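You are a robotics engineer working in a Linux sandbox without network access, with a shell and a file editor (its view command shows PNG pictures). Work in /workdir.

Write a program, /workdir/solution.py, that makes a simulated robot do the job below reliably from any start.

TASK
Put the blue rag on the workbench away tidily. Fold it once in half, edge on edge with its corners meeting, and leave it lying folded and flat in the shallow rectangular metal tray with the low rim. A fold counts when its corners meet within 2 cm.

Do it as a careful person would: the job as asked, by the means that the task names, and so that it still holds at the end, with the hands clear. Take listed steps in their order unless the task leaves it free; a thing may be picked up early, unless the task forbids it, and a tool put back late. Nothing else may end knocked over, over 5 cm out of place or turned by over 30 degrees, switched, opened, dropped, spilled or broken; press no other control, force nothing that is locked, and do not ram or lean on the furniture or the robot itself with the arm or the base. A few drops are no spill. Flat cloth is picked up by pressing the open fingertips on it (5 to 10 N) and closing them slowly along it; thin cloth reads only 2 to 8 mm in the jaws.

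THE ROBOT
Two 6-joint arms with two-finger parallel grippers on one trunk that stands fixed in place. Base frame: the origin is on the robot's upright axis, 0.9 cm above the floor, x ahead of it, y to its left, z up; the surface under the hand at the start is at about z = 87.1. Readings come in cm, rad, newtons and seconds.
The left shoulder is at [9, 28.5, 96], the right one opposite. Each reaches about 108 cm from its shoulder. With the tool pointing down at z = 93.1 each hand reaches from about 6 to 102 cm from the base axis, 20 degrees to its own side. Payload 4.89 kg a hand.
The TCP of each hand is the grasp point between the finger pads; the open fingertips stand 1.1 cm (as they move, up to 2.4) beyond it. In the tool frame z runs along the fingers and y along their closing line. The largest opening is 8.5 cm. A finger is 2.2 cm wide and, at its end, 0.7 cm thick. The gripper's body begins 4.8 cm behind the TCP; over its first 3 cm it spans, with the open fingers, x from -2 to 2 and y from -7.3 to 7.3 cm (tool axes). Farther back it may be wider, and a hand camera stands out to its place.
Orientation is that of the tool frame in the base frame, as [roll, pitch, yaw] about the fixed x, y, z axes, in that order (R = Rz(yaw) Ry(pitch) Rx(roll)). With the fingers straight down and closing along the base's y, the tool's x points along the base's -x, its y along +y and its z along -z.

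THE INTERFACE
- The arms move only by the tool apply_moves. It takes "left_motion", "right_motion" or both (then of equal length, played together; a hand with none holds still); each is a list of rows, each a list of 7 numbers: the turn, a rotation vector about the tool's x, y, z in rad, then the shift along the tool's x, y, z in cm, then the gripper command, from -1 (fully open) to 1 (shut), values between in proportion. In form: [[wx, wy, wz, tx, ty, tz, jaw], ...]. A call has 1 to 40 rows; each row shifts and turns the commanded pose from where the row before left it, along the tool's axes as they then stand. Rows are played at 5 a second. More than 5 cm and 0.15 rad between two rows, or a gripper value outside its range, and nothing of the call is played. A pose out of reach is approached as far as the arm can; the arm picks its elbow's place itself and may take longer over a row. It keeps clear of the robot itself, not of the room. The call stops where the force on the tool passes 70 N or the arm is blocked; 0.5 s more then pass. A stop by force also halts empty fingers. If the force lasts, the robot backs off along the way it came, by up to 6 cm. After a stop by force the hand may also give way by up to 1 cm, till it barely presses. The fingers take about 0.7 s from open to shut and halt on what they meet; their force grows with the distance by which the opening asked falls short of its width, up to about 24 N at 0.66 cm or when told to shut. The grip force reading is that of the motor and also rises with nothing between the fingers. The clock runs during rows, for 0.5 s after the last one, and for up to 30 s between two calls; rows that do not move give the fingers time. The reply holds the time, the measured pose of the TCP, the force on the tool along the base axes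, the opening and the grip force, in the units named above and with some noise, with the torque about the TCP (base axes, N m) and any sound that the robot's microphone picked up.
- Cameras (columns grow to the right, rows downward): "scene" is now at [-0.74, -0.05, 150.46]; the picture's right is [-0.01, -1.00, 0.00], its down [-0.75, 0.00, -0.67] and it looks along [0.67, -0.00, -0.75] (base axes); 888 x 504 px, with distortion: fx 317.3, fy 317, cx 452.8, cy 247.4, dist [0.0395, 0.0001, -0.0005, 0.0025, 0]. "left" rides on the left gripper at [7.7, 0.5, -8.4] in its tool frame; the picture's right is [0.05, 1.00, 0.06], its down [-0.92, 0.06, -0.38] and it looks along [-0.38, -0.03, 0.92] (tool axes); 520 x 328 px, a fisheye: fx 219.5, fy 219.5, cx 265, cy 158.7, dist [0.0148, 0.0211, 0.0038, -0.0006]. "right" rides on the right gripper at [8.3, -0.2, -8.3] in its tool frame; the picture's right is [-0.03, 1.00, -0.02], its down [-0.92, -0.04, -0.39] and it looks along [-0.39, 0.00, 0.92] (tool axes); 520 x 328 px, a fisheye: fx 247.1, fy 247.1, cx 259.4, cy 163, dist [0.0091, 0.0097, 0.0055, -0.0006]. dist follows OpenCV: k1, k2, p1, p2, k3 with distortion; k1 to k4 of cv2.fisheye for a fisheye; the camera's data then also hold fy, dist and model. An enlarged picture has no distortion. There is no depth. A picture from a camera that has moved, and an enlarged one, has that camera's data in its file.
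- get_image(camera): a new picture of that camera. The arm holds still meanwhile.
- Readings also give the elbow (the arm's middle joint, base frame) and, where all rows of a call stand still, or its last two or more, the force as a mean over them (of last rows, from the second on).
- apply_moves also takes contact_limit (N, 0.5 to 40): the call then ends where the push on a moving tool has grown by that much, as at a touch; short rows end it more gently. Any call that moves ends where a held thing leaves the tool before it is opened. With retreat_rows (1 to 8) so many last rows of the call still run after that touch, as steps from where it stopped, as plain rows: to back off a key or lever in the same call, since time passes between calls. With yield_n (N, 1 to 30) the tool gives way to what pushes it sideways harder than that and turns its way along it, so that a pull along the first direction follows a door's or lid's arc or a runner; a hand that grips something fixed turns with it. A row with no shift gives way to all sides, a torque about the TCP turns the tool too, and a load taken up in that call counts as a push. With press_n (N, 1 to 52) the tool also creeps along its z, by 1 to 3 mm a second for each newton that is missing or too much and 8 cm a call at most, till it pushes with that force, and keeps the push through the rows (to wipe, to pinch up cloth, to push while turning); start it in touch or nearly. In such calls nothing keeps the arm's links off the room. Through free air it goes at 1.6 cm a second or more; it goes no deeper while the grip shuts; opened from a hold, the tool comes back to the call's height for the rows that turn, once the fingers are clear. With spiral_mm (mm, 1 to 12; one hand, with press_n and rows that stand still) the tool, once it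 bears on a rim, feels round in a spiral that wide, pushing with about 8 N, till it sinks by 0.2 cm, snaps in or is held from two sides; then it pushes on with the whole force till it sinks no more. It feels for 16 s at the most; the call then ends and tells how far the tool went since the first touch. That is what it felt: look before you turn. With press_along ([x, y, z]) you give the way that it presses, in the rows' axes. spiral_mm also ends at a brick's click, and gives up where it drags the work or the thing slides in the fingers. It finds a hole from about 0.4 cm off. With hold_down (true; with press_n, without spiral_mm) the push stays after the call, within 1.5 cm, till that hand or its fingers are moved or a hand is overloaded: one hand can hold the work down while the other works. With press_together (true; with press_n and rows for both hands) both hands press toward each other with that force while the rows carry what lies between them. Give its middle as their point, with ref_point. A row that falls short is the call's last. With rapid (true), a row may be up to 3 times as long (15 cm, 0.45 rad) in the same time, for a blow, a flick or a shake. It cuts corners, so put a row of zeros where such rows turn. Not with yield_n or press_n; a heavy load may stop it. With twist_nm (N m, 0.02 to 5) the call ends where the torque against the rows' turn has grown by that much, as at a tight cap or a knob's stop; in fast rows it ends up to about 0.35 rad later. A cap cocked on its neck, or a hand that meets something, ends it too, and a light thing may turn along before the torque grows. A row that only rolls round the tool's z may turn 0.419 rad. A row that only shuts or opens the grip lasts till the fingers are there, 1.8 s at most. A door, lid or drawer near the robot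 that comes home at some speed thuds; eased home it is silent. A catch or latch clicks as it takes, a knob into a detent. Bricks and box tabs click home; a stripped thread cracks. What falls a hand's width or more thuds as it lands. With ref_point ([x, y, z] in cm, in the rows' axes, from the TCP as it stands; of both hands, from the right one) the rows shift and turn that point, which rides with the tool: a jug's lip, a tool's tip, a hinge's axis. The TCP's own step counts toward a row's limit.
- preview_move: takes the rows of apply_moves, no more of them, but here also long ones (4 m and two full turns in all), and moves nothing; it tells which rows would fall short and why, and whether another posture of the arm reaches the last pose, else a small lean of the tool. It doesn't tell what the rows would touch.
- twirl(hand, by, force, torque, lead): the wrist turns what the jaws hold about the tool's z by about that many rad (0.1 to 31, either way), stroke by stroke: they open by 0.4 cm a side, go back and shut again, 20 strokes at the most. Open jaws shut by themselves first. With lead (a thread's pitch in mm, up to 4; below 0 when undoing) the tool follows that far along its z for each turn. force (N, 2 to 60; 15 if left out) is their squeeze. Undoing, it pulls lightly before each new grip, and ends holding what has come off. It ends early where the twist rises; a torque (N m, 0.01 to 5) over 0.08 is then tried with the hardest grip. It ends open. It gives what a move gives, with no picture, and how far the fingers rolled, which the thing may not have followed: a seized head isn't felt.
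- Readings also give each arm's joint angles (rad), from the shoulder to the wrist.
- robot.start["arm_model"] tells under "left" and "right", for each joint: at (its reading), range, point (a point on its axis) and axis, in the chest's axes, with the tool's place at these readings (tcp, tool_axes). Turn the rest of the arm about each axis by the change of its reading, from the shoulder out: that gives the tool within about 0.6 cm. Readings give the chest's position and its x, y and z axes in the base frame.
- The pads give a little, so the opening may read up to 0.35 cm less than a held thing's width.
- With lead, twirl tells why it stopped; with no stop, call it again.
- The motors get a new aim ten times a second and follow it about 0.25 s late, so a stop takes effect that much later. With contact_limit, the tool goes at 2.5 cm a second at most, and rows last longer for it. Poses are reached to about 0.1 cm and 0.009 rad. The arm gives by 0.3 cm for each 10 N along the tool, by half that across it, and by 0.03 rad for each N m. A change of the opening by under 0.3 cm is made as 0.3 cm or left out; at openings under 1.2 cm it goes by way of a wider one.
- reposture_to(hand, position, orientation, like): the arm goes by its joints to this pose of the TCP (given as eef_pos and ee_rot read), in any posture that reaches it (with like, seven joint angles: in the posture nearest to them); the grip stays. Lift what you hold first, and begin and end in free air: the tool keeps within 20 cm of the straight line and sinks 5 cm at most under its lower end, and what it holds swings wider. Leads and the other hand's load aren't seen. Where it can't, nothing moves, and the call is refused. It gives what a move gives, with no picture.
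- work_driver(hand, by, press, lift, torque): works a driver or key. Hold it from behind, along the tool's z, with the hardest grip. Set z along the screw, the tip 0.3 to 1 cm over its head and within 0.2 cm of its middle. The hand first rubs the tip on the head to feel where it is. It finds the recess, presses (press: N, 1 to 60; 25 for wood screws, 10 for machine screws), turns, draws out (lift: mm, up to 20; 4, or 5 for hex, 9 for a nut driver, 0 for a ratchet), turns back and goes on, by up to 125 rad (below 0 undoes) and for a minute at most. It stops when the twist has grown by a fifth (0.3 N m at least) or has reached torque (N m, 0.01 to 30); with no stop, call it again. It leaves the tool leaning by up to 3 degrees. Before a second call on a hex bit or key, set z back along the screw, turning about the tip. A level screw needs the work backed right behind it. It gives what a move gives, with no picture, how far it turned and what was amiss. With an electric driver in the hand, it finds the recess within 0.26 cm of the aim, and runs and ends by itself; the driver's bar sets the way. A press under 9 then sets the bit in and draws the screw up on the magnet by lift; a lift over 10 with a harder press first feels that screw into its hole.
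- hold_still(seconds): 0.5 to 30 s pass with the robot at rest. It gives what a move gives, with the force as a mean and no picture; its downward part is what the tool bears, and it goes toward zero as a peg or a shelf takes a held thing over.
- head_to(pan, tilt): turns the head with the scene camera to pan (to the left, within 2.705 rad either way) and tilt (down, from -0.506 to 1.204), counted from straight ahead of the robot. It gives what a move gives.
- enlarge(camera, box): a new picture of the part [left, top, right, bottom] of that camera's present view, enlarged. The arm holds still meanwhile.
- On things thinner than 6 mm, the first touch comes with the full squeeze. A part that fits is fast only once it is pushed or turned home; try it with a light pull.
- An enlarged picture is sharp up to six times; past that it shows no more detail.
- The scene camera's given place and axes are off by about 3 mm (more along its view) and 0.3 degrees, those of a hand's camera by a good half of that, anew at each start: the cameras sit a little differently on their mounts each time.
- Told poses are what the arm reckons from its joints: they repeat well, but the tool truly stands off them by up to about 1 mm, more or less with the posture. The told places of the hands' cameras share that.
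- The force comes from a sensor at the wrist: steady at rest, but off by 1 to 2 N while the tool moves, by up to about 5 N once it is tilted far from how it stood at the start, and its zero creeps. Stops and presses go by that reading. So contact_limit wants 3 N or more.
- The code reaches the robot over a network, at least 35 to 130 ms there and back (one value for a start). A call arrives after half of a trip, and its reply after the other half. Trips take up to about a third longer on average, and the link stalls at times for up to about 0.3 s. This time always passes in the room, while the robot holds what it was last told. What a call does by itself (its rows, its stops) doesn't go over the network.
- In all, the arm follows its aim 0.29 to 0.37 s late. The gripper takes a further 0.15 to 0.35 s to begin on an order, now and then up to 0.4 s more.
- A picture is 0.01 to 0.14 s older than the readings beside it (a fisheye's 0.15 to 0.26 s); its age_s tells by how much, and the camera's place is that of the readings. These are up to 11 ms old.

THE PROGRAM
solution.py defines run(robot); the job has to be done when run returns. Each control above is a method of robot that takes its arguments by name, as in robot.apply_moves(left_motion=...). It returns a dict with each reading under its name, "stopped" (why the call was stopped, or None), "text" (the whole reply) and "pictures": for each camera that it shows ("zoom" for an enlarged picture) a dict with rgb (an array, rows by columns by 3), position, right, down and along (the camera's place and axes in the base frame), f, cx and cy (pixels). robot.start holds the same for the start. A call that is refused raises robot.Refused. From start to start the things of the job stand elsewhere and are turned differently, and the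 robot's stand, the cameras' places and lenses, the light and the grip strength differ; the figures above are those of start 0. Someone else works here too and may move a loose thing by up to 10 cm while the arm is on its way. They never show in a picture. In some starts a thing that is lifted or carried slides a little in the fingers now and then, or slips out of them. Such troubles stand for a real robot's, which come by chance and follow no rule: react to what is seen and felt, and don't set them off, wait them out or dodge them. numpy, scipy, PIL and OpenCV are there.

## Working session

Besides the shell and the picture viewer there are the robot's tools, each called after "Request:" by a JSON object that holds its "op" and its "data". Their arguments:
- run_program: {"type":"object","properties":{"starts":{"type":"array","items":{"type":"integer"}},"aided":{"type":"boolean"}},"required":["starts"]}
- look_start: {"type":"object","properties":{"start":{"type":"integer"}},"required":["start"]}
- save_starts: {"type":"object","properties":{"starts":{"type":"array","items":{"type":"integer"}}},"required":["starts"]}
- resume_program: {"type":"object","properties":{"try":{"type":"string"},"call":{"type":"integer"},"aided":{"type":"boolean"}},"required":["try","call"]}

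Start 0 reads:
time: 0.0
left_eef_pos: [57.41, 39.91, 109.0]
left_ee_rot: [3.141, -0.002, 3.142]
left_ft_force: [0.0, 0.0, 0.0]
left_ft_torque: [0.0, 0.0, 0.0]
left_grip_width: 8.52
left_grip_force: 0.1
left_joint angles: [-0.222, 0.021, 0.0, 1.684, 1.703, 1.573, -0.222]
left_elbow: [7.0, 41.51, 138.49]
right_eef_pos: [57.58, -17.64, 110.15]
right_ee_rot: [-3.142, 0.0, 3.142]
right_ft_force: [0.0, 0.0, 0.0]
right_ft_torque: [0.0, 0.0, 0.0]
right_grip_width: 8.52
right_grip_force: 0.0
right_joint angles: [0.204, 0.152, 0.0, 1.511, 1.663, 1.571, 0.204]
right_elbow: [12.18, -40.0, 138.0]
chest position: [0.0, -0.0, 96.0]
chest axes: [[1.0, 0.0, 0.0], [0.0, 1.0, 0.0], [0.0, 0.0, 1.0]]
head pan, tilt: [-0.007, 0.841]
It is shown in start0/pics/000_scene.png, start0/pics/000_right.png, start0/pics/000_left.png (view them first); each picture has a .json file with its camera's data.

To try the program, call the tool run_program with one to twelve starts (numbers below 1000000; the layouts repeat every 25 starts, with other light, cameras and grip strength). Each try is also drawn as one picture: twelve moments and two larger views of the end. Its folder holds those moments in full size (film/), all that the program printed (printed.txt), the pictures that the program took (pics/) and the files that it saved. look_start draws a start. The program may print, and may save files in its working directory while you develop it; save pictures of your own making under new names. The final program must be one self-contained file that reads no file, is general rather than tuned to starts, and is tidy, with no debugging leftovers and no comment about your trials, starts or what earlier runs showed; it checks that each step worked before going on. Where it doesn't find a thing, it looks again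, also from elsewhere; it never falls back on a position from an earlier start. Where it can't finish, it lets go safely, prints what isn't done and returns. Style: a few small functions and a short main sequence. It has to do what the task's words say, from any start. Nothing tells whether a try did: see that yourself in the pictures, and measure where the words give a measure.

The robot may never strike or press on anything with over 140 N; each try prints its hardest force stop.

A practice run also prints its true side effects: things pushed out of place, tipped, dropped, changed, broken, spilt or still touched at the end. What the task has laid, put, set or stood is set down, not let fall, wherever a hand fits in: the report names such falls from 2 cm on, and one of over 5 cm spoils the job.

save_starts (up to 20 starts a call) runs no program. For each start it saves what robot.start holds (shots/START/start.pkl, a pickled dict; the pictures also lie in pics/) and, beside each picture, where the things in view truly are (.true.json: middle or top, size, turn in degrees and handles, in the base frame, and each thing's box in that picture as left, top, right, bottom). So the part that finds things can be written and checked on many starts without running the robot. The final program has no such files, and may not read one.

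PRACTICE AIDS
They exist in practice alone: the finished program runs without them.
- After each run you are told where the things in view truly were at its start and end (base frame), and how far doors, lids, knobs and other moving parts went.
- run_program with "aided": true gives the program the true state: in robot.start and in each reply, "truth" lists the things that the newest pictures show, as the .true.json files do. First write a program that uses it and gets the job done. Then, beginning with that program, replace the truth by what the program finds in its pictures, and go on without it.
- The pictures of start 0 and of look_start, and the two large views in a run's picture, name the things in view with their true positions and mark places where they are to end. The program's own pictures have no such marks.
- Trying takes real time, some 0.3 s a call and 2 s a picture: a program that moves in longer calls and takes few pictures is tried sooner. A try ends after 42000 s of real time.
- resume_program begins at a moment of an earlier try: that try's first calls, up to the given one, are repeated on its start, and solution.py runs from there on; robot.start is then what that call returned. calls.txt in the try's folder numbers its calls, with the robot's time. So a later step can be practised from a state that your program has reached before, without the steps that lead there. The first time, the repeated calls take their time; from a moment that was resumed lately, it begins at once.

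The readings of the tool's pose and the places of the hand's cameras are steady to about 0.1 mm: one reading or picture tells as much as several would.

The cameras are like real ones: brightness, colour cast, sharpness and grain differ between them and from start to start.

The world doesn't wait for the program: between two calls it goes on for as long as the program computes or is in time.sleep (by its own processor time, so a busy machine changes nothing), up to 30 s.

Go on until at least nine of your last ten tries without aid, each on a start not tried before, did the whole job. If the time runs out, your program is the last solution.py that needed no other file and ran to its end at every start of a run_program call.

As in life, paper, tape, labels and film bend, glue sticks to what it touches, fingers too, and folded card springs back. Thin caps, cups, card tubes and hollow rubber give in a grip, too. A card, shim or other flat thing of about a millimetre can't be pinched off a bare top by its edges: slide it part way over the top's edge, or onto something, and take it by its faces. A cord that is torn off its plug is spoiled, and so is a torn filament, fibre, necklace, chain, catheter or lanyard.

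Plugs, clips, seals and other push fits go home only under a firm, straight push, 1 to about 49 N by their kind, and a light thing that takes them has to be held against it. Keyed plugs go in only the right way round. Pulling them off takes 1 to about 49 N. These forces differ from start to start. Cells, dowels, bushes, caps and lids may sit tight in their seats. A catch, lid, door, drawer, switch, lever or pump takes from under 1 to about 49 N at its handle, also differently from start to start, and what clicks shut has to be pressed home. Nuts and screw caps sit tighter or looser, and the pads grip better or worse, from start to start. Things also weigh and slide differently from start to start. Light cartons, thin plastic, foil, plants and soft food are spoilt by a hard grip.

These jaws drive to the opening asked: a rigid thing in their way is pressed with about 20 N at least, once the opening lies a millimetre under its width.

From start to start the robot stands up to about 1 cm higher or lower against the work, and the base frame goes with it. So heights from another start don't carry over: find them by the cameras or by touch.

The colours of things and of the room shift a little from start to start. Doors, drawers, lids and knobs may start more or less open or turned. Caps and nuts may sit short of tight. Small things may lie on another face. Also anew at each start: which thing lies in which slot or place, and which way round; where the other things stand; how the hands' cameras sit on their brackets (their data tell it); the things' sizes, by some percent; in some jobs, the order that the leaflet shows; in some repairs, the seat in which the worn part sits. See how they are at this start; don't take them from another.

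```bash
cd /workdir; ls -laR . | head -50; cat start0/pics/*.json
```

```text
.:
total 16
drwxr-xr-x  4 agent agent 4096 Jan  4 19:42 .
drwxr-xr-x 22 root  root  4096 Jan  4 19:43 ..
drwxr-xr-x  2 agent agent 4096 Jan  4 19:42 pics
drwxr-xr-x  3 agent agent 4096 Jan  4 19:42 start0

./pics:
total 8
drwxr-xr-x 2 agent agent 4096 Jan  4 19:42 .
drwxr-xr-x 4 agent agent 4096 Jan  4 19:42 ..

./start0:
total 12
drwxr-xr-x 3 agent agent 4096 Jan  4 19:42 .
drwxr-xr-x 4 agent agent 4096 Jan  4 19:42 ..
drwxr-xr-x 2 agent agent 4096 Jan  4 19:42 pics

./start0/pics:
total 1068
drwxr-xr-x 2 agent agent   4096 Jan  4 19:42 .
drwxr-xr-x 3 agent agent   4096 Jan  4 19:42 ..
-rw-r--r-- 1 agent agent    273 Jan  1  1970 000_left.json
-rw-r--r-- 1 agent agent 213295 Jan  1  1970 000_left.png
-rw-r--r-- 1 agent agent    271 Jan  1  1970 000_right.json
-rw-r--r-- 1 agent agent 224688 Jan  1  1970 000_right.png
-rw-r--r-- 1 agent agent    271 Jan  1  1970 000_scene.json
-rw-r--r-- 1 agent agent 627396 Jan  1  1970 000_scene.png
{"position": [49.69, 40.35, 117.39], "right": [-0.0465, 0.9973, -0.0561], "down": [0.9245, 0.0642, 0.3757], "along": [0.3783, -0.0344, -0.925], "f": 219.5, "cx": 265.0, "cy": 158.7, "fy": 219.5, "dist": [0.0148, 0.0211, 0.0038, -0.0006], "model": "fisheye", "age_s": 0.246}{"position": [49.2, -17.95, 118.53], "right": [0.034, 0.9992, 0.0177], "down": [0.9221, -0.0382, 0.3849], "along": [0.3853, 0.0032, -0.9228], "f": 247.1, "cx": 259.4, "cy": 163.0, "fy": 247.1, "dist": [0.0091, 0.0097, 0.0055, -0.0006], "model": "fisheye", "age_s": 0.235}{"position": [-0.74, -0.05, 150.46], "right": [-0.0066, -1.0, 0.0], "down": [-0.7455, 0.0049, -0.6665], "along": [0.6665, -0.0044, -0.7455], "f": 317.3, "cx": 452.8, "cy": 247.4, "fy": 317.0, "dist": [0.0395, 0.0001, -0.0005, 0.0025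, 0], "model": "radial", "age_s": 0.04}
```

View /workdir/start0/pics/000_scene.png

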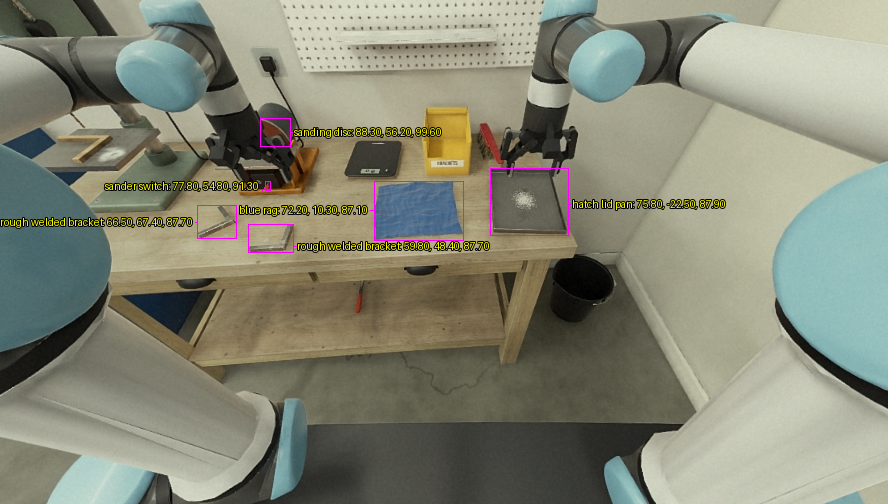

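View /workdir/start0/pics/000_right.png

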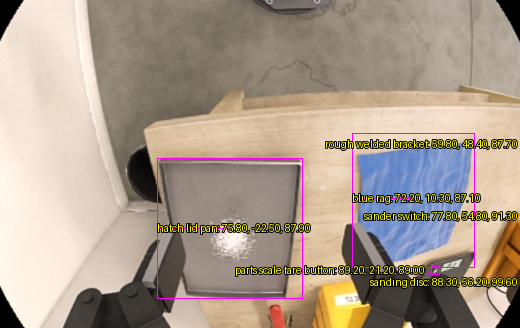

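View /workdir/start0/pics/000_left.png

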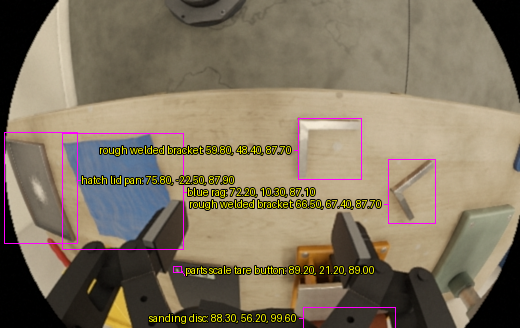

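Request:
{"op": "save_starts", "data": {"starts": [0,1,2,3,4,5,6,7,8,9,10,11,12]}}

```text
shots/0: start.pkl, pics/000_scene.true.json, pics/000_right.true.json, pics/000_left.true.json
shots/1: start.pkl, pics/000_scene.true.json, pics/000_right.true.json, pics/000_left.true.json
shots/2: start.pkl, pics/000_scene.true.json, pics/000_right.true.json, pics/000_left.true.json
shots/3: start.pkl, pics/000_scene.true.json, pics/000_right.true.json, pics/000_left.true.json
shots/4: start.pkl, pics/000_scene.true.json, pics/000_right.true.json, pics/000_left.true.json
shots/5: start.pkl, pics/000_scene.true.json, pics/000_right.true.json, pics/000_left.true.json
shots/6: start.pkl, pics/000_scene.true.json, pics/000_right.true.json, pics/000_left.true.json
shots/7: start.pkl, pics/000_scene.true.json, pics/000_right.true.json, pics/000_left.true.json
shots/8: start.pkl, pics/000_scene.true.json, pics/000_right.true.json, pics/000_left.true.json
shots/9: start.pkl, pics/000_scene.true.json, pics/000_right.true.json, pics/000_left.true.json
shots/10: start.pkl, pics/000_scene.true.json, pics/000_right.true.json, pics/000_left.true.json
shots/11: start.pkl, pics/000_scene.true.json, pics/000_right.true.json, pics/000_left.true.json
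shots/12: start.pkl, pics/000_scene.true.json, pics/000_right.true.json, pics/000_left.true.json
```

```bash
cd /workdir; ls -R shots | head -40; nproc; free -g; python3 -c "import cv2, scipy, numpy; print(cv2.__version__, scipy.__version__, numpy.__version__)"; python3 --version; pip list 2>/dev/null | head -50
```

```text
shots:
0
1
10
11
12
2
3
4
5
6
7
8
9

shots/0:
pics
start.pkl

shots/0/pics:
000_left.json
000_left.png
000_left.true.json
000_right.json
000_right.png
000_right.true.json
000_scene.json
000_scene.png
000_scene.true.json

shots/1:
pics
start.pkl

shots/1/pics:
000_left.json
000_left.png
000_left.true.json
000_right.json
000_right.png
2
               total        used        free      shared  buff/cache   available
Mem:               3           0           3           0           0           3
Swap:              0           0           0
4.12.0 1.16.1 2.3.5
Python 3.13.15
```

```bash
cd /workdir; cat shots/0/pics/000_scene.true.json; echo; python3 -c "
import pickle, json
s=pickle.load(open('shots/0/start.pkl','rb'))
for k,v in s.items():
    if k=='pictures':
        for c,p in v.items(): print(c,{a:(b if a!='rgb' else b.shape) for a,b in p.items()})
    else: print(k,':',v)
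for i in range(13):
    t=json.load(open(f'shots/{i}/pics/000_scene.true.json'))
    tt = t if isinstance(t,list) else t.get('things',t)
    print(i)
    for x in tt:
        if 'rag' in str(x) or 'pan' in str(x): print('   ',x)
"
```

```text
{"time_s": 0.0, "things": [{"name": "blue rag", "centre": [72.2, 10.3, 87.1], "corners": [[82.7, 23.2, 87.1], [58.9, 20.6, 87.2], [61.4, -3.4, 87.1], [85.2, -0.8, 87.2]], "top_z": 87.3, "own_corners": [[61.4, -3.4, 87.1], [85.2, -0.8, 87.2], [82.7, 23.2, 87.1], [58.9, 20.6, 87.2]], "lies_open": 1.0, "box": [374, 181, 463, 240]}, {"name": "hatch lid pan", "top": [75.8, -22.5, 87.2], "size": [28.0, 19.0], "yaw": -3.0}, {"name": "rough welded bracket", "centre": [59.8, 48.4, 87.7], "size": [9.0, 9.0, 1.3], "yaw": 4.0, "tilt": 0, "foot_top_z": [87.1, 88.3], "box": [248, 224, 293, 252]}, {"name": "hatch lid pan", "centre": [75.8, -22.5, 87.9], "size": [29.0, 20.0, 1.6], "yaw": -3.0, "tilt": 0, "foot_top_z": [87.1, 88.7], "box": [490, 168, 568, 235]}, {"name": "sander switch", "centre": [77.8, 54.8, 91.3], "handles": [[77.4, 54.7, 91.2]], "moves": "turns", "axis": [-0.06, 1.0, 0.0], "pivot": [79.5, 54.9, 91.9], "now": -0.0, "shut_open": [0.0, 36.0], "box": [265, 181, 270, 190]}, {"name": "rough welded bracket", "centre": [66.5, 67.4, 87.7], "size": [9.0, 9.0, 1.3], "yaw": 44.0, "tilt": 0, "foot_top_z": [87.1, 88.3], "box": [197, 205, 236, 238]}, {"name": "sanding disc", "centre": [88.3, 56.2, 99.6], "moves": "turns", "axis": [1.0, 0.06, 0.0], "pivot": [88.3, 56.2, 99.6], "now": 0.0, "shut_open": [0.0, 360.0], "box": [260, 118, 290, 146]}, {"name": "parts scale tare button", "centre": [89.2, 21.2, 89.0], "handles": [[89.2, 21.2, 89.1]], "moves": "slides", "axis": [0.0, 0.0, -1.0], "now": -0.0, "shut_open": [0.0, 0.2]}]}
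stopped : None
text : time: 0.0
left_eef_pos: [57.41, 39.91, 109.0]
left_ee_rot: [3.141, -0.002, 3.142]
left_ft_force: [0.0, 0.0, 0.0]
left_ft_torque: [0.0, 0.0, 0.0]
left_grip_width: 8.52
left_grip_force: 0.1
left_joint angles: [-0.222, 0.021, 0.0, 1.684, 1.703, 1.573, -0.222]
left_elbow: [7.0, 41.51, 138.49]
right_eef_pos: [57.58, -17.64, 110.15]
right_ee_rot: [-3.142, 0.0, 3.142]
right_ft_force: [0.0, 0.0, 0.0]
right_ft_torque: [0.0, 0.0, 0.0]
right_grip_width: 8.52
right_grip_force: 0.0
right_joint angles: [0.204, 0.152, 0.0, 1.511, 1.663, 1.571, 0.204]
right_elbow: [12.18, -40.0, 138.0]
chest position: [0.0, -0.0, 96.0]
chest axes: [[1.0, 0.0, 0.0], [0.0, 1.0, 0.0], [0.0, 0.0, 1.0]]
head pan, tilt: [-0.007, 0.841]
time : 0.0
left_eef_pos : [57.41, 39.91, 109.0]
left_ee_rot : [3.141, -0.002, 3.142]
left_ft_force : [0.0, 0.0, 0.0]
left_ft_torque : [0.0, 0.0, 0.0]
left_grip_width : 8.52
left_grip_force : 0.1
left_joint angles : [-0.222, 0.021, 0.0, 1.684, 1.703, 1.573, -0.222]
left_elbow : [7.0, 41.51, 138.49]
right_eef_pos : [57.58, -17.64, 110.15]
right_ee_rot : [-3.142, 0.0, 3.142]
right_ft_force : [0.0, 0.0, 0.0]
right_ft_torque : [0.0, 0.0, 0.0]
right_grip_width : 8.52
right_grip_force : 0.0
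right_joint angles : [0.204, 0.152, 0.0, 1.511, 1.663, 1.571, 0.204]
right_elbow : [12.18, -40.0, 138.0]
chest position : [0.0, -0.0, 96.0]
chest axes : [[1.0, 0.0, 0.0], [0.0, 1.0, 0.0], [0.0, 0.0, 1.0]]
head pan, tilt : [-0.007, 0.841]
scene {'position': array([-7.4000e-01, -5.0000e-02,  1.5046e+02]), 'right': array([-0.0066, -1.    ,  0.    ]), 'down': array([-0.7455,  0.0049, -0.6665]), 'along': array([ 0.6665, -0.0044, -0.7455]), 'f': 317.3, 'cx': 452.8, 'cy': 247.4, 'fy': 317.0, 'dist': array([ 0.0395,  0.0001, -0.0005,  0.0025,  0.    ]), 'model': 'radial', 'age_s': 0.04, 'rgb': (504, 888, 3)}
right {'position': array([ 49.2 , -17.95, 118.53]), 'right': array([0.034 , 0.9992, 0.0177]), 'down': array([ 0.9221, -0.0382,  0.3849]), 'along': array([ 0.3853,  0.0032, -0.9228]), 'f': 247.1, 'cx': 259.4, 'cy': 163.0, 'fy': 247.1, 'dist': array([ 0.0091,  0.0097,  0.0055, -0.0006]), 'model': 'fisheye', 'age_s': 0.235, 'rgb': (328, 520, 3)}
left {'position': array([ 49.69,  40.35, 117.39]), 'right': array([-0.0465,  0.9973, -0.0561]), 'down': array([0.9245, 0.0642, 0.3757]), 'along': array([ 0.3783, -0.0344, -0.925 ]), 'f': 219.5, 'cx': 265.0, 'cy': 158.7, 'fy': 219.5, 'dist': array([ 0.0148,  0.0211,  0.0038, -0.0006]), 'model': 'fisheye', 'age_s': 0.246, 'rgb': (328, 520, 3)}
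arm_model : {'left': {'at': [-0.22235, 0.02042, 0.0, 1.68477, 1.70379, 1.57184, -0.22235], 'range': [[-2.96706, 2.96706], [-1.65806, 1.95477], [0.0, 0.0], [0.03491, 2.86234], [-1.15192, 4.76475], [-2.96706, 2.96706], [-3.05433, 3.05433]], 'point': [[6.0, 42.0, 0.0], [9.04, 28.54, 0.0], [9.04, 28.54, 0.0], [7.0, 41.51, 42.49], [44.89, 50.08, 37.23], [47.7, 37.69, 37.23], [57.43, 39.9, 27.22]], 'axis': [[0.0, 0.0, -1.0], [-0.2205, 0.9754, 0.0], [0.0, 0.0, 0.0], [-0.2205, 0.9754, 0.0], [0.2205, -0.9754, 0.0], [0.9754, 0.2205, -0.0016], [0.0018, -0.0007, 1.0]], 'slides': [False, False, False, False, False, False, False], 'tcp': [57.41, 39.91, 13.01], 'tool_axes': [[-1.0, -0.0001, 0.0018], [-0.0001, 1.0, 0.0007], [-0.0018, 0.0007, -1.0]]}, 'right': {'at': [0.20403, 0.15237, 0.0, 1.51146, 1.66295, 1.57045, 0.20438], 'range': [[-2.96706, 2.96706], [-1.65806, 1.95477], [0.0, 0.0], [0.03491, 2.86234], [-1.15192, 4.76475], [-2.96706, 2.96706], [-3.05433, 3.05433]], 'point': [[6.0, -42.0, 0.0], [3.2, -28.49, 0.0], [3.2, -28.49, 0.0], [12.17, -40.01, 42.01], [50.39, -32.1, 38.37], [47.82, -19.66, 38.37], [57.6, -17.63, 28.36]], 'axis': [[0.0, 0.0, 1.0], [-0.2027, 0.9792, 0.0], [0.0, 0.0, 0.0], [-0.2027, 0.9792, 0.0], [0.2027, -0.9792, 0.0], [-0.9792, -0.2027, 0.0007], [-0.0008, 0.0003, -1.0]], 'slides': [False, False, False, False, False, False, False], 'tcp': [57.59, -17.63, 14.16], 'tool_axes': [[-1.0, 0.0003, 0.0008], [0.0003, 1.0, 0.0003], [-0.0008, 0.0003, -1.0]]}}
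0
    {'name': 'blue rag', 'centre': [72.2, 10.3, 87.1], 'corners': [[82.7, 23.2, 87.1], [58.9, 20.6, 87.2], [61.4, -3.4, 87.1], [85.2, -0.8, 87.2]], 'top_z': 87.3, 'own_corners': [[61.4, -3.4, 87.1], [85.2, -0.8, 87.2], [82.7, 23.2, 87.1], [58.9, 20.6, 87.2]], 'lies_open': 1.0, 'box': [374, 181, 463, 240]}
    {'name': 'hatch lid pan', 'top': [75.8, -22.5, 87.2], 'size': [28.0, 19.0], 'yaw': -3.0}
    {'name': 'hatch lid pan', 'centre': [75.8, -22.5, 87.9], 'size': [29.0, 20.0, 1.6], 'yaw': -3.0, 'tilt': 0, 'foot_top_z': [87.1, 88.7], 'box': [490, 168, 568, 235]}
1
    {'name': 'blue rag', 'centre': [73.1, -4.6, 88.0], 'corners': [[85.6, 6.4, 88.0], [61.7, 7.8, 88.1], [60.1, -16.3, 88.0], [83.9, -17.7, 88.0]], 'top_z': 88.2, 'own_corners': [[60.1, -16.3, 88.0], [83.9, -17.7, 88.0], [85.6, 6.4, 88.0], [61.7, 7.8, 88.1]], 'lies_open': 1.0, 'box': [439, 179, 523, 238]}
    {'name': 'hatch lid pan', 'top': [70.7, -35.1, 88.1], 'size': [28.0, 19.0], 'yaw': -10.0}
    {'name': 'hatch lid pan', 'centre': [70.7, -35.1, 88.7], 'size': [29.0, 20.0, 1.6], 'yaw': -10.0, 'tilt': 0, 'foot_top_z': [87.9, 89.5], 'box': [547, 183, 628, 259]}
2
    {'name': 'blue rag', 'centre': [72.5, 2.1, 88.4], 'corners': [[84.8, 3.4, 89.6], [61.1, 14.2, 88.3], [61.8, -9.9, 88.3], [85.6, -8.1, 88.3]], 'top_z': 90.2, 'own_corners': [[61.8, -9.9, 88.3], [85.6, -8.1, 88.3], [73.9, -0.9, 88.8], [61.1, 14.2, 88.3]], 'lies_open': 0.8, 'box': [263, 290, 364, 375]}
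    {'name': 'hatch lid pan', 'top': [74.3, -24.0, 88.3], 'size': [28.0, 19.0], 'yaw': -11.0}
    {'name': 'hatch lid pan', 'centre': [74.3, -24.0, 89.0], 'size': [29.0, 20.0, 1.6], 'yaw': -11.0, 'tilt': 0, 'foot_top_z': [88.2, 89.8], 'box': [365, 265, 440, 337]}
3
    {'name': 'blue rag', 'centre': [74.3, 13.7, 89.0], 'corners': [[84.5, 26.9, 89.0], [60.8, 23.7, 89.1], [63.7, -0.2, 89.0], [87.4, 2.9, 89.1]], 'top_z': 89.2, 'own_corners': [[63.7, -0.2, 89.0], [87.4, 2.9, 89.1], [84.5, 26.9, 89.0], [60.8, 23.7, 89.1]], 'lies_open': 1.0, 'box': [300, 225, 426, 313]}
    {'name': 'hatch lid pan', 'top': [78.0, -17.4, 89.1], 'size': [28.0, 19.0], 'yaw': 3.0}
    {'name': 'hatch lid pan', 'centre': [78.0, -17.4, 89.8], 'size': [29.0, 20.0, 1.6], 'yaw': 3.0, 'tilt': 0, 'foot_top_z': [89.0, 90.6], 'box': [446, 207, 559, 293]}
4
    {'name': 'blue rag', 'centre': [73.4, -2.1, 87.8], 'corners': [[62.2, 10.0, 87.6], [62.1, -14.2, 87.5], [80.1, -15.6, 87.5], [85.8, 7.7, 87.5]], 'top_z': 90.8, 'own_corners': [[62.1, -14.2, 87.5], [80.1, -15.6, 87.5], [85.8, 7.7, 87.5], [62.2, 10.0, 87.6]], 'lies_open': 0.92, 'box': [409, 300, 498, 355]}
    {'name': 'hatch lid pan', 'top': [75.2, -28.1, 87.6], 'size': [28.0, 19.0], 'yaw': 7.0}
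    {'name': 'hatch lid pan', 'centre': [75.2, -28.1, 88.3], 'size': [29.0, 20.0, 1.6], 'yaw': 7.0, 'tilt': 0, 'foot_top_z': [87.5, 89.1], 'box': [492, 284, 590, 357]}
5
    {'name': 'blue rag', 'centre': [75.7, 1.5, 88.6], 'corners': [[87.2, 13.0, 88.5], [63.4, 11.3, 88.6], [65.4, -12.8, 88.5], [88.6, 1.0, 88.9]], 'top_z': 90.1, 'own_corners': [[65.4, -12.8, 88.5], [77.9, 4.0, 89.5], [87.2, 13.0, 88.5], [63.4, 11.3, 88.6]], 'lies_open': 0.85, 'box': [378, 150, 477, 212]}
    {'name': 'hatch lid pan', 'top': [68.8, -31.9, 88.6], 'size': [28.0, 19.0], 'yaw': 80.0}
    {'name': 'hatch lid pan', 'centre': [68.8, -31.9, 89.2], 'size': [29.0, 20.0, 1.6], 'yaw': 80.0, 'tilt': 0, 'foot_top_z': [88.4, 90.0], 'box': [491, 160, 612, 223]}
6
    {'name': 'blue rag', 'centre': [79.9, -0.1, 89.0], 'corners': [[91.5, 11.8, 89.0], [67.6, 11.4, 89.1], [67.8, -12.8, 89.0], [91.7, -12.3, 89.1]], 'top_z': 89.2, 'own_corners': [[67.8, -12.8, 89.0], [91.7, -12.3, 89.1], [91.5, 11.8, 89.0], [67.6, 11.4, 89.1]], 'lies_open': 1.0, 'box': [286, 147, 385, 216]}
    {'name': 'hatch lid pan', 'top': [76.0, -33.2, 89.1], 'size': [28.0, 19.0], 'yaw': -74.0}
    {'name': 'hatch lid pan', 'centre': [76.0, -33.2, 89.8], 'size': [29.0, 20.0, 1.6], 'yaw': -74.0, 'tilt': 0, 'foot_top_z': [89.0, 90.6], 'box': [383, 127, 491, 195]}
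7
    {'name': 'blue rag', 'centre': [75.0, 11.3, 87.4], 'corners': [[86.9, 15.7, 88.2], [62.5, 22.2, 87.4], [64.6, -1.9, 87.3], [88.3, 1.5, 87.3]], 'top_z': 89.2, 'own_corners': [[64.6, -1.9, 87.3], [88.3, 1.5, 87.3], [79.4, 11.0, 87.5], [62.5, 22.2, 87.4]], 'lies_open': 0.86, 'box': [391, 168, 487, 227]}
    {'name': 'hatch lid pan', 'top': [77.2, -22.4, 87.4], 'size': [28.0, 19.0], 'yaw': 3.0}
    {'name': 'hatch lid pan', 'centre': [77.2, -22.4, 88.0], 'size': [29.0, 20.0, 1.6], 'yaw': 3.0, 'tilt': 0, 'foot_top_z': [87.2, 88.8], 'box': [522, 164, 619, 239]}
8
    {'name': 'blue rag', 'centre': [78.8, 13.6, 88.1], 'corners': [[89.0, 26.7, 88.1], [65.3, 23.7, 88.2], [68.2, -0.4, 88.1], [91.9, 2.7, 88.1]], 'top_z': 88.3, 'own_corners': [[68.2, -0.4, 88.1], [91.9, 2.7, 88.1], [89.0, 26.7, 88.1], [65.3, 23.7, 88.2]], 'lies_open': 1.0, 'box': [274, 163, 380, 241]}
    {'name': 'hatch lid pan', 'top': [83.1, -13.7, 88.2], 'size': [28.0, 19.0], 'yaw': 10.0}
    {'name': 'hatch lid pan', 'centre': [83.1, -13.7, 88.8], 'size': [29.0, 20.0, 1.6], 'yaw': 10.0, 'tilt': 0, 'foot_top_z': [88.0, 89.6], 'box': [371, 137, 469, 212]}
9
    {'name': 'blue rag', 'centre': [78.0, 1.3, 87.8], 'corners': [[89.6, 13.2, 87.8], [65.7, 12.8, 87.8], [65.9, -11.3, 87.8], [89.8, -11.0, 87.8]], 'top_z': 88.0, 'own_corners': [[65.9, -11.3, 87.8], [89.8, -11.0, 87.8], [89.6, 13.2, 87.8], [65.7, 12.8, 87.8]], 'lies_open': 1.0, 'box': [383, 151, 465, 202]}
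    {'name': 'hatch lid pan', 'top': [73.4, -28.9, 87.9], 'size': [28.0, 19.0], 'yaw': -79.0}
    {'name': 'hatch lid pan', 'centre': [73.4, -28.9, 88.5], 'size': [29.0, 20.0, 1.6], 'yaw': -79.0, 'tilt': 0, 'foot_top_z': [87.7, 89.3], 'box': [465, 155, 579, 213]}
10
    {'name': 'blue rag', 'centre': [79.9, 8.3, 87.8], 'corners': [[86.4, 23.1, 87.5], [67.3, 16.8, 87.6], [71.1, -7.0, 87.5], [93.9, 0.4, 87.5]], 'top_z': 90.4, 'own_corners': [[71.1, -7.0, 87.5], [93.9, 0.4, 87.5], [86.4, 23.1, 87.5], [67.3, 16.8, 87.6]], 'lies_open': 0.93, 'box': [373, 251, 470, 307]}
    {'name': 'hatch lid pan', 'top': [84.1, -25.2, 87.6], 'size': [28.0, 19.0], 'yaw': 7.0}
    {'name': 'hatch lid pan', 'centre': [84.1, -25.2, 88.2], 'size': [29.0, 20.0, 1.6], 'yaw': 7.0, 'tilt': 0, 'foot_top_z': [87.4, 89.0], 'box': [484, 238, 576, 304]}
11
    {'name': 'blue rag', 'centre': [77.1, -0.1, 88.1], 'corners': [[89.1, 11.4, 88.1], [65.2, 11.8, 88.1], [64.6, -12.4, 88.1], [88.5, -12.8, 88.1]], 'top_z': 88.3, 'own_corners': [[64.6, -12.4, 88.1], [88.5, -12.8, 88.1], [89.1, 11.4, 88.1], [65.2, 11.8, 88.1]], 'lies_open': 1.0, 'box': [375, 181, 485, 248]}
    {'name': 'hatch lid pan', 'top': [74.4, -27.7, 88.2], 'size': [28.0, 19.0], 'yaw': 6.0}
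    {'name': 'hatch lid pan', 'centre': [74.4, -27.7, 88.8], 'size': [29.0, 20.0, 1.6], 'yaw': 6.0, 'tilt': 0, 'foot_top_z': [88.0, 89.6], 'box': [491, 177, 614, 267]}
12
    {'name': 'blue rag', 'centre': [78.7, 1.1, 87.6], 'corners': [[90.2, 12.8, 87.5], [68.3, 7.9, 88.4], [66.2, -11.0, 87.5], [90.2, -11.3, 87.5]], 'top_z': 89.4, 'own_corners': [[66.2, -11.0, 87.5], [90.2, -11.3, 87.5], [90.2, 12.8, 87.5], [71.7, 6.4, 88.1]], 'lies_open': 0.98, 'box': [394, 189, 484, 244]}
    {'name': 'hatch lid pan', 'top': [68.2, -28.3, 87.5], 'size': [28.0, 19.0], 'yaw': -23.0}
    {'name': 'hatch lid pan', 'centre': [68.2, -28.3, 88.2], 'size': [29.0, 20.0, 1.6], 'yaw': -23.0, 'tilt': 0, 'foot_top_z': [87.4, 89.0], 'box': [497, 196, 593, 287]}
```

```bash
cd /workdir; mkdir -p dev; cat > dev/mont.py <<'E'
import pickle, sys, cv2, numpy as np
ids=[int(a) for a in sys.argv[2:]]
ims=[]
for i in ids:
    s=pickle.load(open(f'shots/{i}/start.pkl','rb'))
    im=s['pictures']['scene']['rgb'][:,:,::-1].copy()
    print(i, im.shape, s['pictures']['scene']['f'], s['pictures']['scene']['position'], s['head pan, tilt'] if 'head pan, tilt' in s else '', s['left_eef_pos'], s['right_eef_pos'], s['chest position'], s['left_ee_rot'], s['right_ee_rot'], s['pictures']['left']['f'], s['pictures']['right']['f'], s['pictures']['right']['rgb'].shape,s['pictures']['right']['model'])
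    im=cv2.resize(im,(888,504))
    cv2.putText(im,str(i),(10,40),0,1.2,(0,0,255),2)
    ims.append(im)
while len(ims)%2: ims.append(np.zeros_like(ims[0]))
cv2.imwrite(sys.argv[1],np.vstack([np.hstack(ims[k:k+2]) for k in range(0,len(ims),2)]))
E
python3 dev/mont.py dev/m1.png 1 2 3 4 5 6; python3 dev/mont.py dev/m2.png 7 8 9 10 11 12
```

```text
1 (504, 888, 3) 299.6 [ -0.9    0.7  150.27] [0.091, 0.866] [52.02, 20.85, 110.76] [50.79, -23.67, 109.32] [-0.02, 0.02, 96.01] [-3.141, -0.002, -3.141] [3.141, 0.0, 3.141] 237.0 241.4 (328, 520, 3) fisheye
2 (504, 888, 3) 309.4 [ -0.56  -3.84 152.69] [-0.447, 0.578] [50.65, 24.03, 117.12] [54.07, -14.83, 106.8] [0.01, 0.0, 96.0] [-3.142, 0.0, 3.142] [3.142, 0.0, 3.141] 236.3 229.5 (328, 520, 3) fisheye
3 (504, 888, 3) 428.7 [ -0.23  -0.97 151.48] [-0.115, 0.716] [47.98, 34.95, 117.62] [59.08, -12.32, 107.62] [0.01, -0.01, 96.0] [3.141, 0.0, 3.14] [-3.141, -0.002, 3.14] 238.6 245.0 (328, 520, 3) fisheye
4 (504, 888, 3) 315.3 [  0.47  -0.55 153.34] [-0.059, 0.504] [53.93, 24.8, 110.42] [60.97, -28.04, 110.7] [0.01, 0.02, 96.02] [3.141, 0.0, -3.14] [-3.142, 0.0, -3.14] 235.1 239.3 (328, 520, 3) fisheye
5 (504, 888, 3) 350.2 [ -0.9   -0.5  150.24] [-0.065, 0.869] [65.19, 33.2, 110.95] [60.78, -30.99, 115.78] [-0.0, 0.01, 96.0] [-3.141, 0.0, 3.141] [-3.141, -0.002, -3.14] 235.3 250.4 (328, 520, 3) fisheye
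6 (504, 888, 3) 298.3 [ -1.8   -3.07 149.88] [-0.424, 0.916] [49.73, 25.88, 110.75] [49.43, -26.44, 117.61] [-0.01, 0.01, 96.0] [3.141, 0.0, -3.141] [3.141, 0.0, 3.14] 244.7 245.9 (328, 520, 3) fisheye
7 (504, 888, 3) 357.5 [ -0.55   0.76 150.84] [0.094, 0.794] [48.72, 27.73, 113.53] [55.36, -8.85, 111.56] [-0.0, -0.02, 96.01] [3.14, 0.002, 3.14] [-3.141, 0.0, 3.141] 218.7 237.1 (328, 520, 3) fisheye
8 (504, 888, 3) 342.0 [ -1.06  -2.23 150.45] [-0.286, 0.843] [54.28, 35.27, 113.58] [53.58, -16.51, 111.28] [-0.01, 0.01, 95.99] [-3.141, 0.002, -3.142] [3.14, 0.002, 3.141] 226.3 237.2 (328, 520, 3) fisheye
9 (504, 888, 3) 304.2 [ -1.06  -0.2  150.  ] [-0.026, 0.901] [59.42, 27.47, 112.59] [53.3, -17.39, 106.65] [-0.01, -0.0, 96.01] [-3.142, 0.0, 3.14] [3.142, 0.0, 3.14] 229.6 232.6 (328, 520, 3) fisheye
10 (504, 888, 3) 335.6 [ 2.1000e-01 -1.3000e-01  1.5239e+02] [-0.016, 0.611] [54.36, 24.61, 105.62] [51.86, -21.33, 108.73] [0.01, -0.01, 95.99] [-3.141, -0.002, 3.14] [-3.142, 0.0, 3.14] 242.9 234.9 (328, 520, 3) fisheye
11 (504, 888, 3) 416.6 [ -0.36  -0.17 151.12] [-0.021, 0.759] [52.54, 19.54, 107.66] [65.78, -34.84, 107.86] [0.0, -0.02, 96.01] [3.142, 0.0, 3.141] [3.141, 0.0, -3.142] 221.3 220.1 (328, 520, 3) fisheye
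12 (504, 888, 3) 347.9 [ -0.32  -0.29 151.18] [-0.035, 0.752] [55.09, 28.73, 115.69] [50.7, -23.9, 113.19] [-0.01, 0.0, 96.0] [-3.141, 0.0, -3.142] [3.142, 0.0, -3.141] 223.7 227.1 (328, 520, 3) fisheye
```

View /workdir/dev/m1.png

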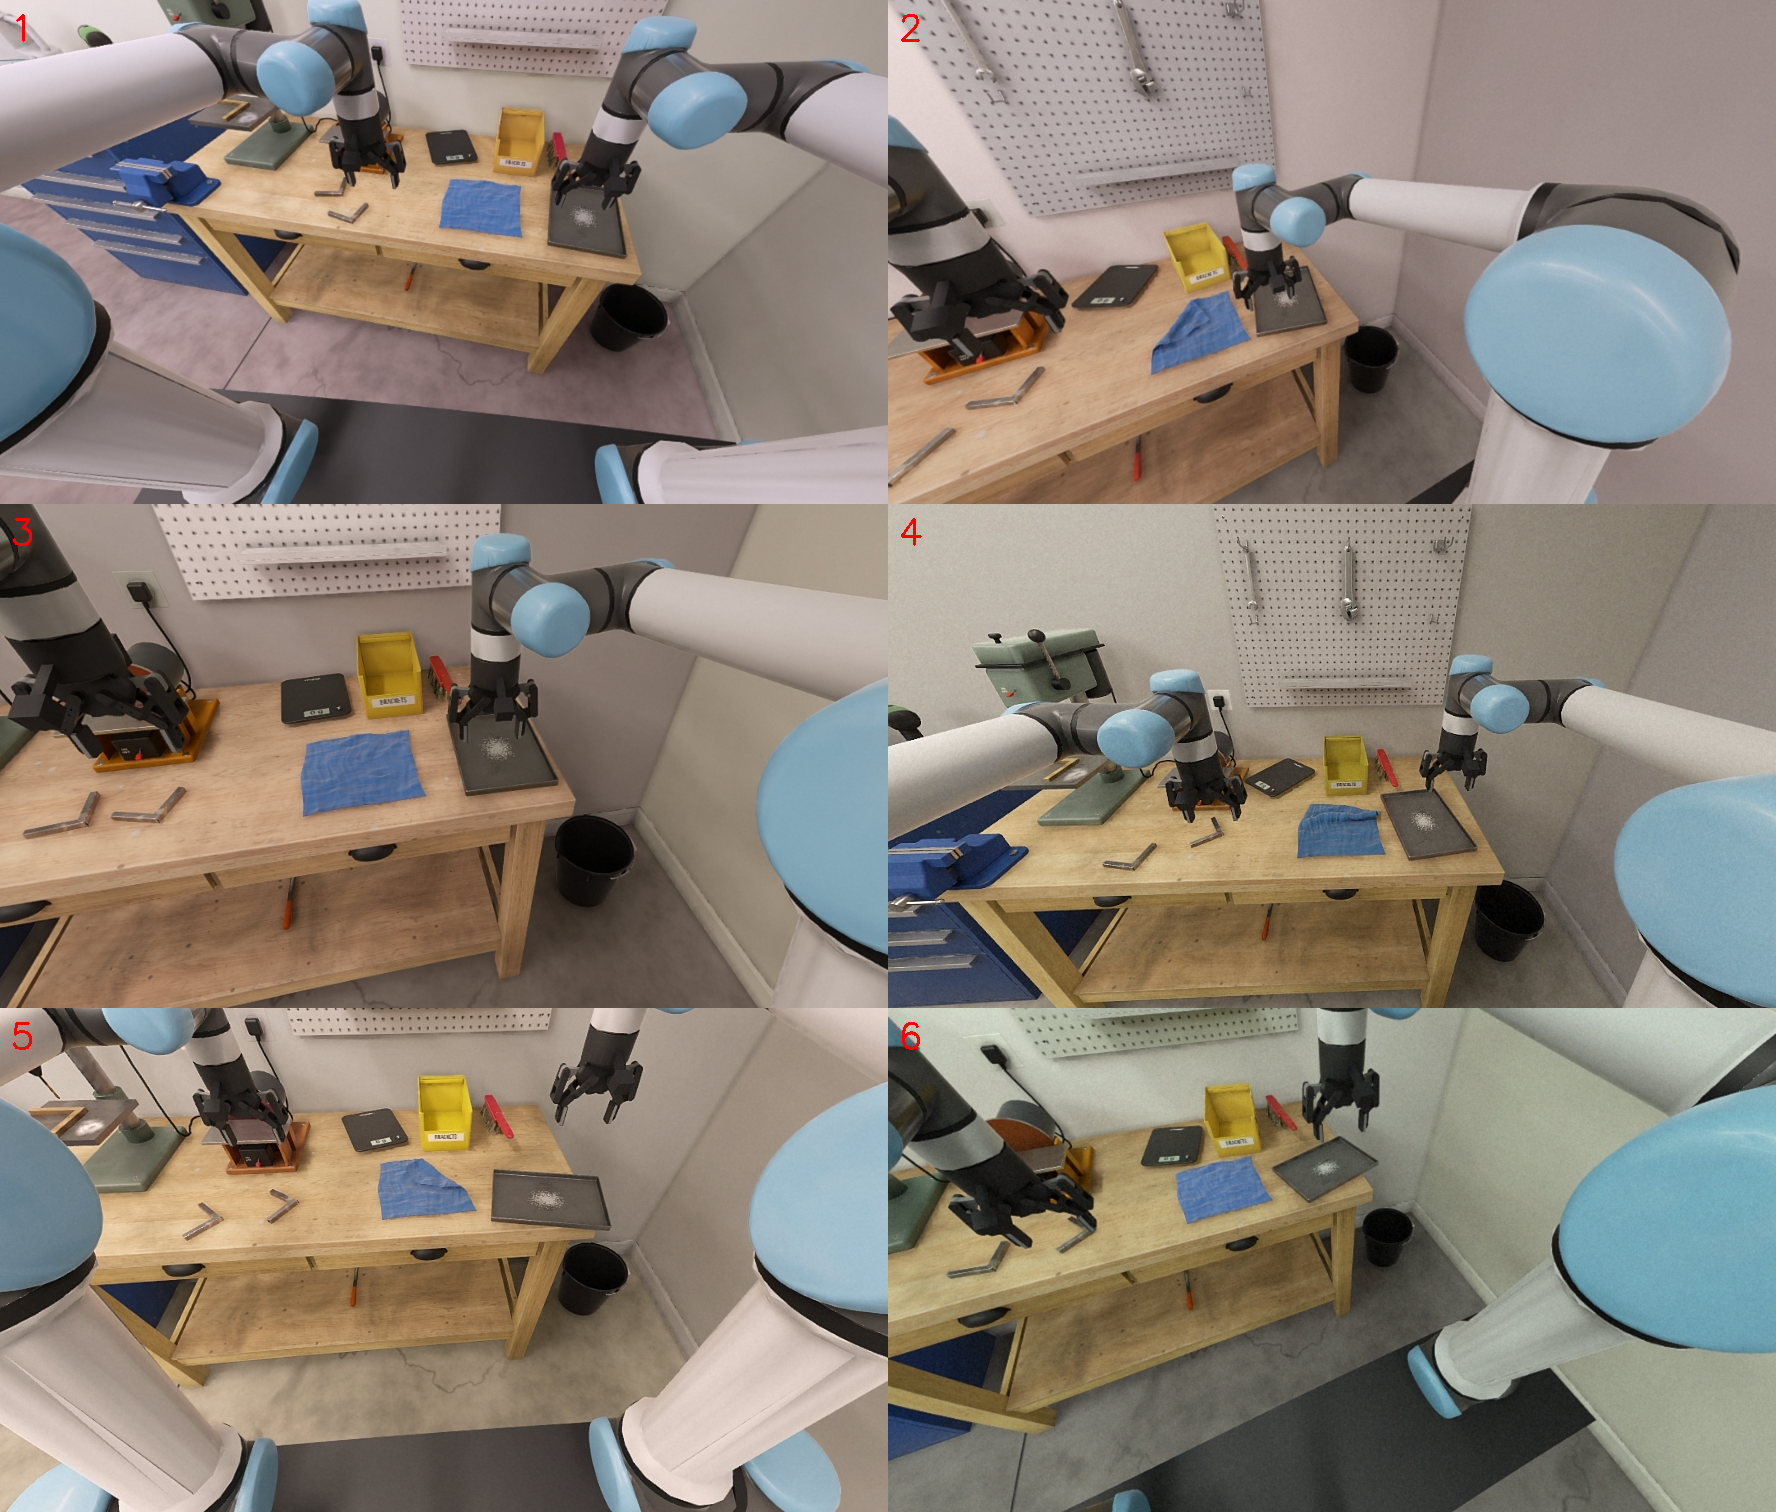

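View /workdir/dev/m2.png

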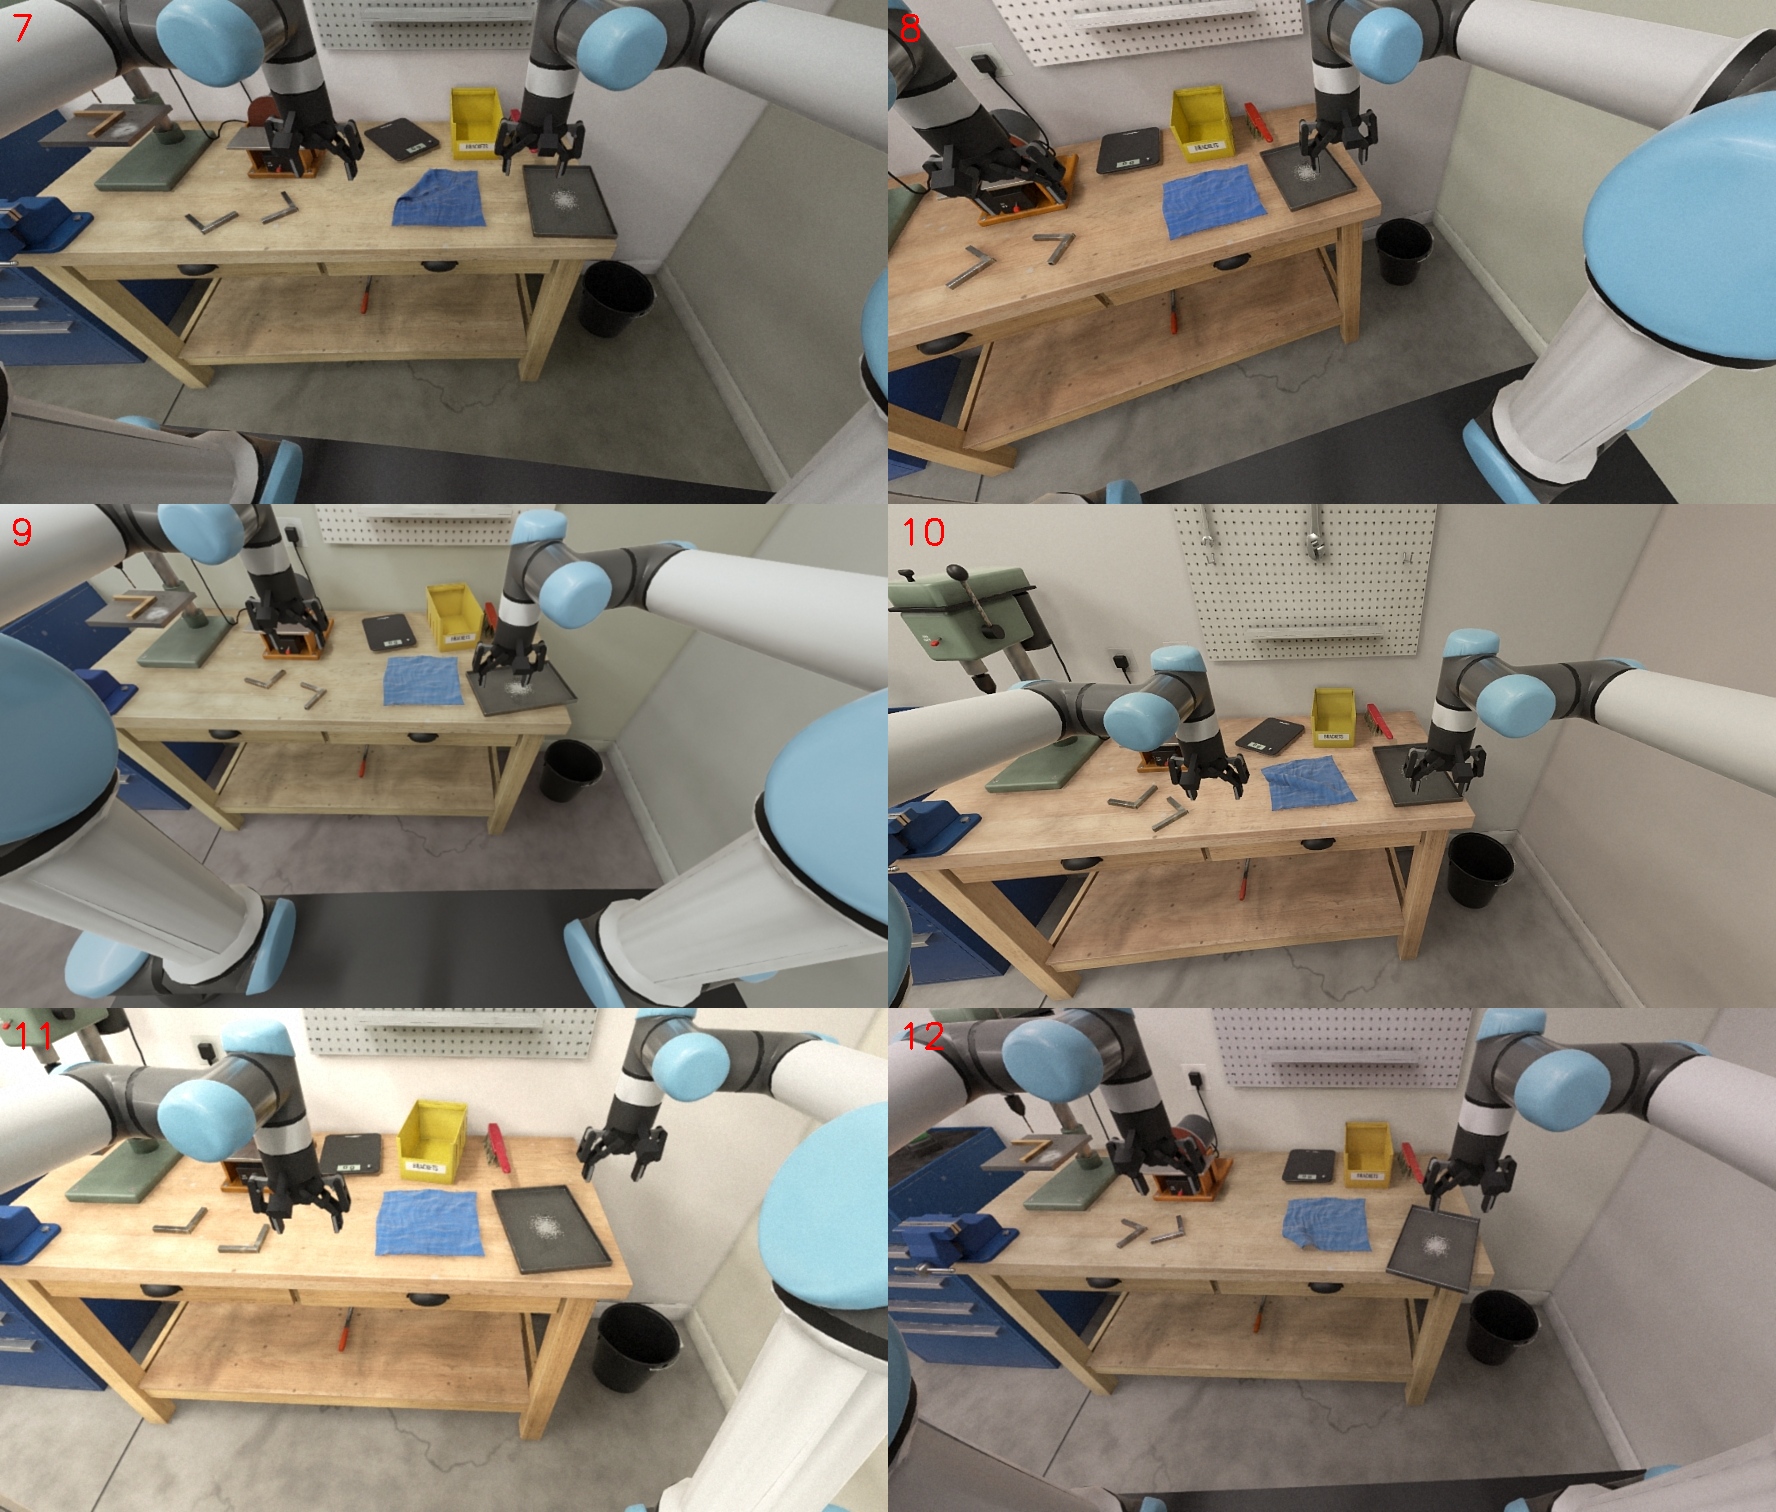

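```bash
cd /workdir; cat > dev/geo.py <<'E'
import numpy as np, cv2
def project(cam, P):
    P=np.asarray(P,float); d=P-np.asarray(cam['position'],float)
    x=d@np.asarray(cam['right']); y=d@np.asarray(cam['down']); z=d@np.asarray(cam['along'])
    k=cam.get('dist'); fy=cam.get('fy',cam['f'])
    if k is not None and cam.get('model')=='fisheye':
        r=np.hypot(x,y)+1e-9; t=np.arctan2(r,z)
        s=t*(1+k[0]*t**2+k[1]*t**4+k[2]*t**6+k[3]*t**8)/r
        u,v=x*s,y*s
    else:
        z=np.maximum(z,1e-3); u,v=x/z,y/z
        if k is not None:
            r2=u*u+v*v; s=1+k[0]*r2+k[1]*r2**2+k[4]*r2**3
            u,v=u*s+2*k[2]*u*v+k[3]*(r2+2*u*u), v*s+k[2]*(r2+2*v*v)+2*k[3]*u*v
    return np.stack([cam['cx']+cam['f']*u, cam['cy']+fy*v],-1)
def topview(cam,z,x0,x1,y0,y1,res=0.1):
    xs=np.arange(x1,x0,-res); ys=np.arange(y1,y0,-res)
    X,Y=np.meshgrid(xs,ys,indexing='ij')
    uv=project(cam,np.stack([X,Y,np.full_like(X,z)],-1)).astype(np.float32)
    return cv2.remap(cam['rgb'],uv[...,0],uv[...,1],cv2.INTER_CUBIC)
E
cat > dev/m3.py <<'E'
import pickle, sys, cv2, json, numpy as np
from geo import *
rows=[]
for i in [int(a) for a in sys.argv[2:]]:
    s=pickle.load(open(f'../shots/{i}/start.pkl','rb'))
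    t=json.load(open(f'../shots/{i}/pics/000_scene.true.json'))['things']
    rag=[x for x in t if x['name']=='blue rag'][0]
    z=min(c[2] for c in rag['corners']); c=rag['centre']
    ims=[]
    for cam in ['scene','left','right']:
        im=topview(s['pictures'][cam],z,c[0]-20,c[0]+20,c[1]-20,c[1]+20,0.125)[:320,:320,::-1].copy()
        for p in rag['own_corners']:
            cv2.circle(im,(int((c[1]+20-p[1])*8),int((c[0]+20-p[0])*8)),3,(0,0,255),-1)
        cv2.putText(im,str(i),(10,30),0,1,(0,0,255),2)
        ims.append(im)
    rows.append(np.hstack(ims))
while len(rows)%2: rows.append(rows[0]*0)
cv2.imwrite(sys.argv[1],np.vstack([np.hstack(rows[k:k+2]) for k in range(0,len(rows),2)]))
E
cd dev; python3 m3.py m3.png 2 4 5 7 10 12
```

```text
(no output)
```

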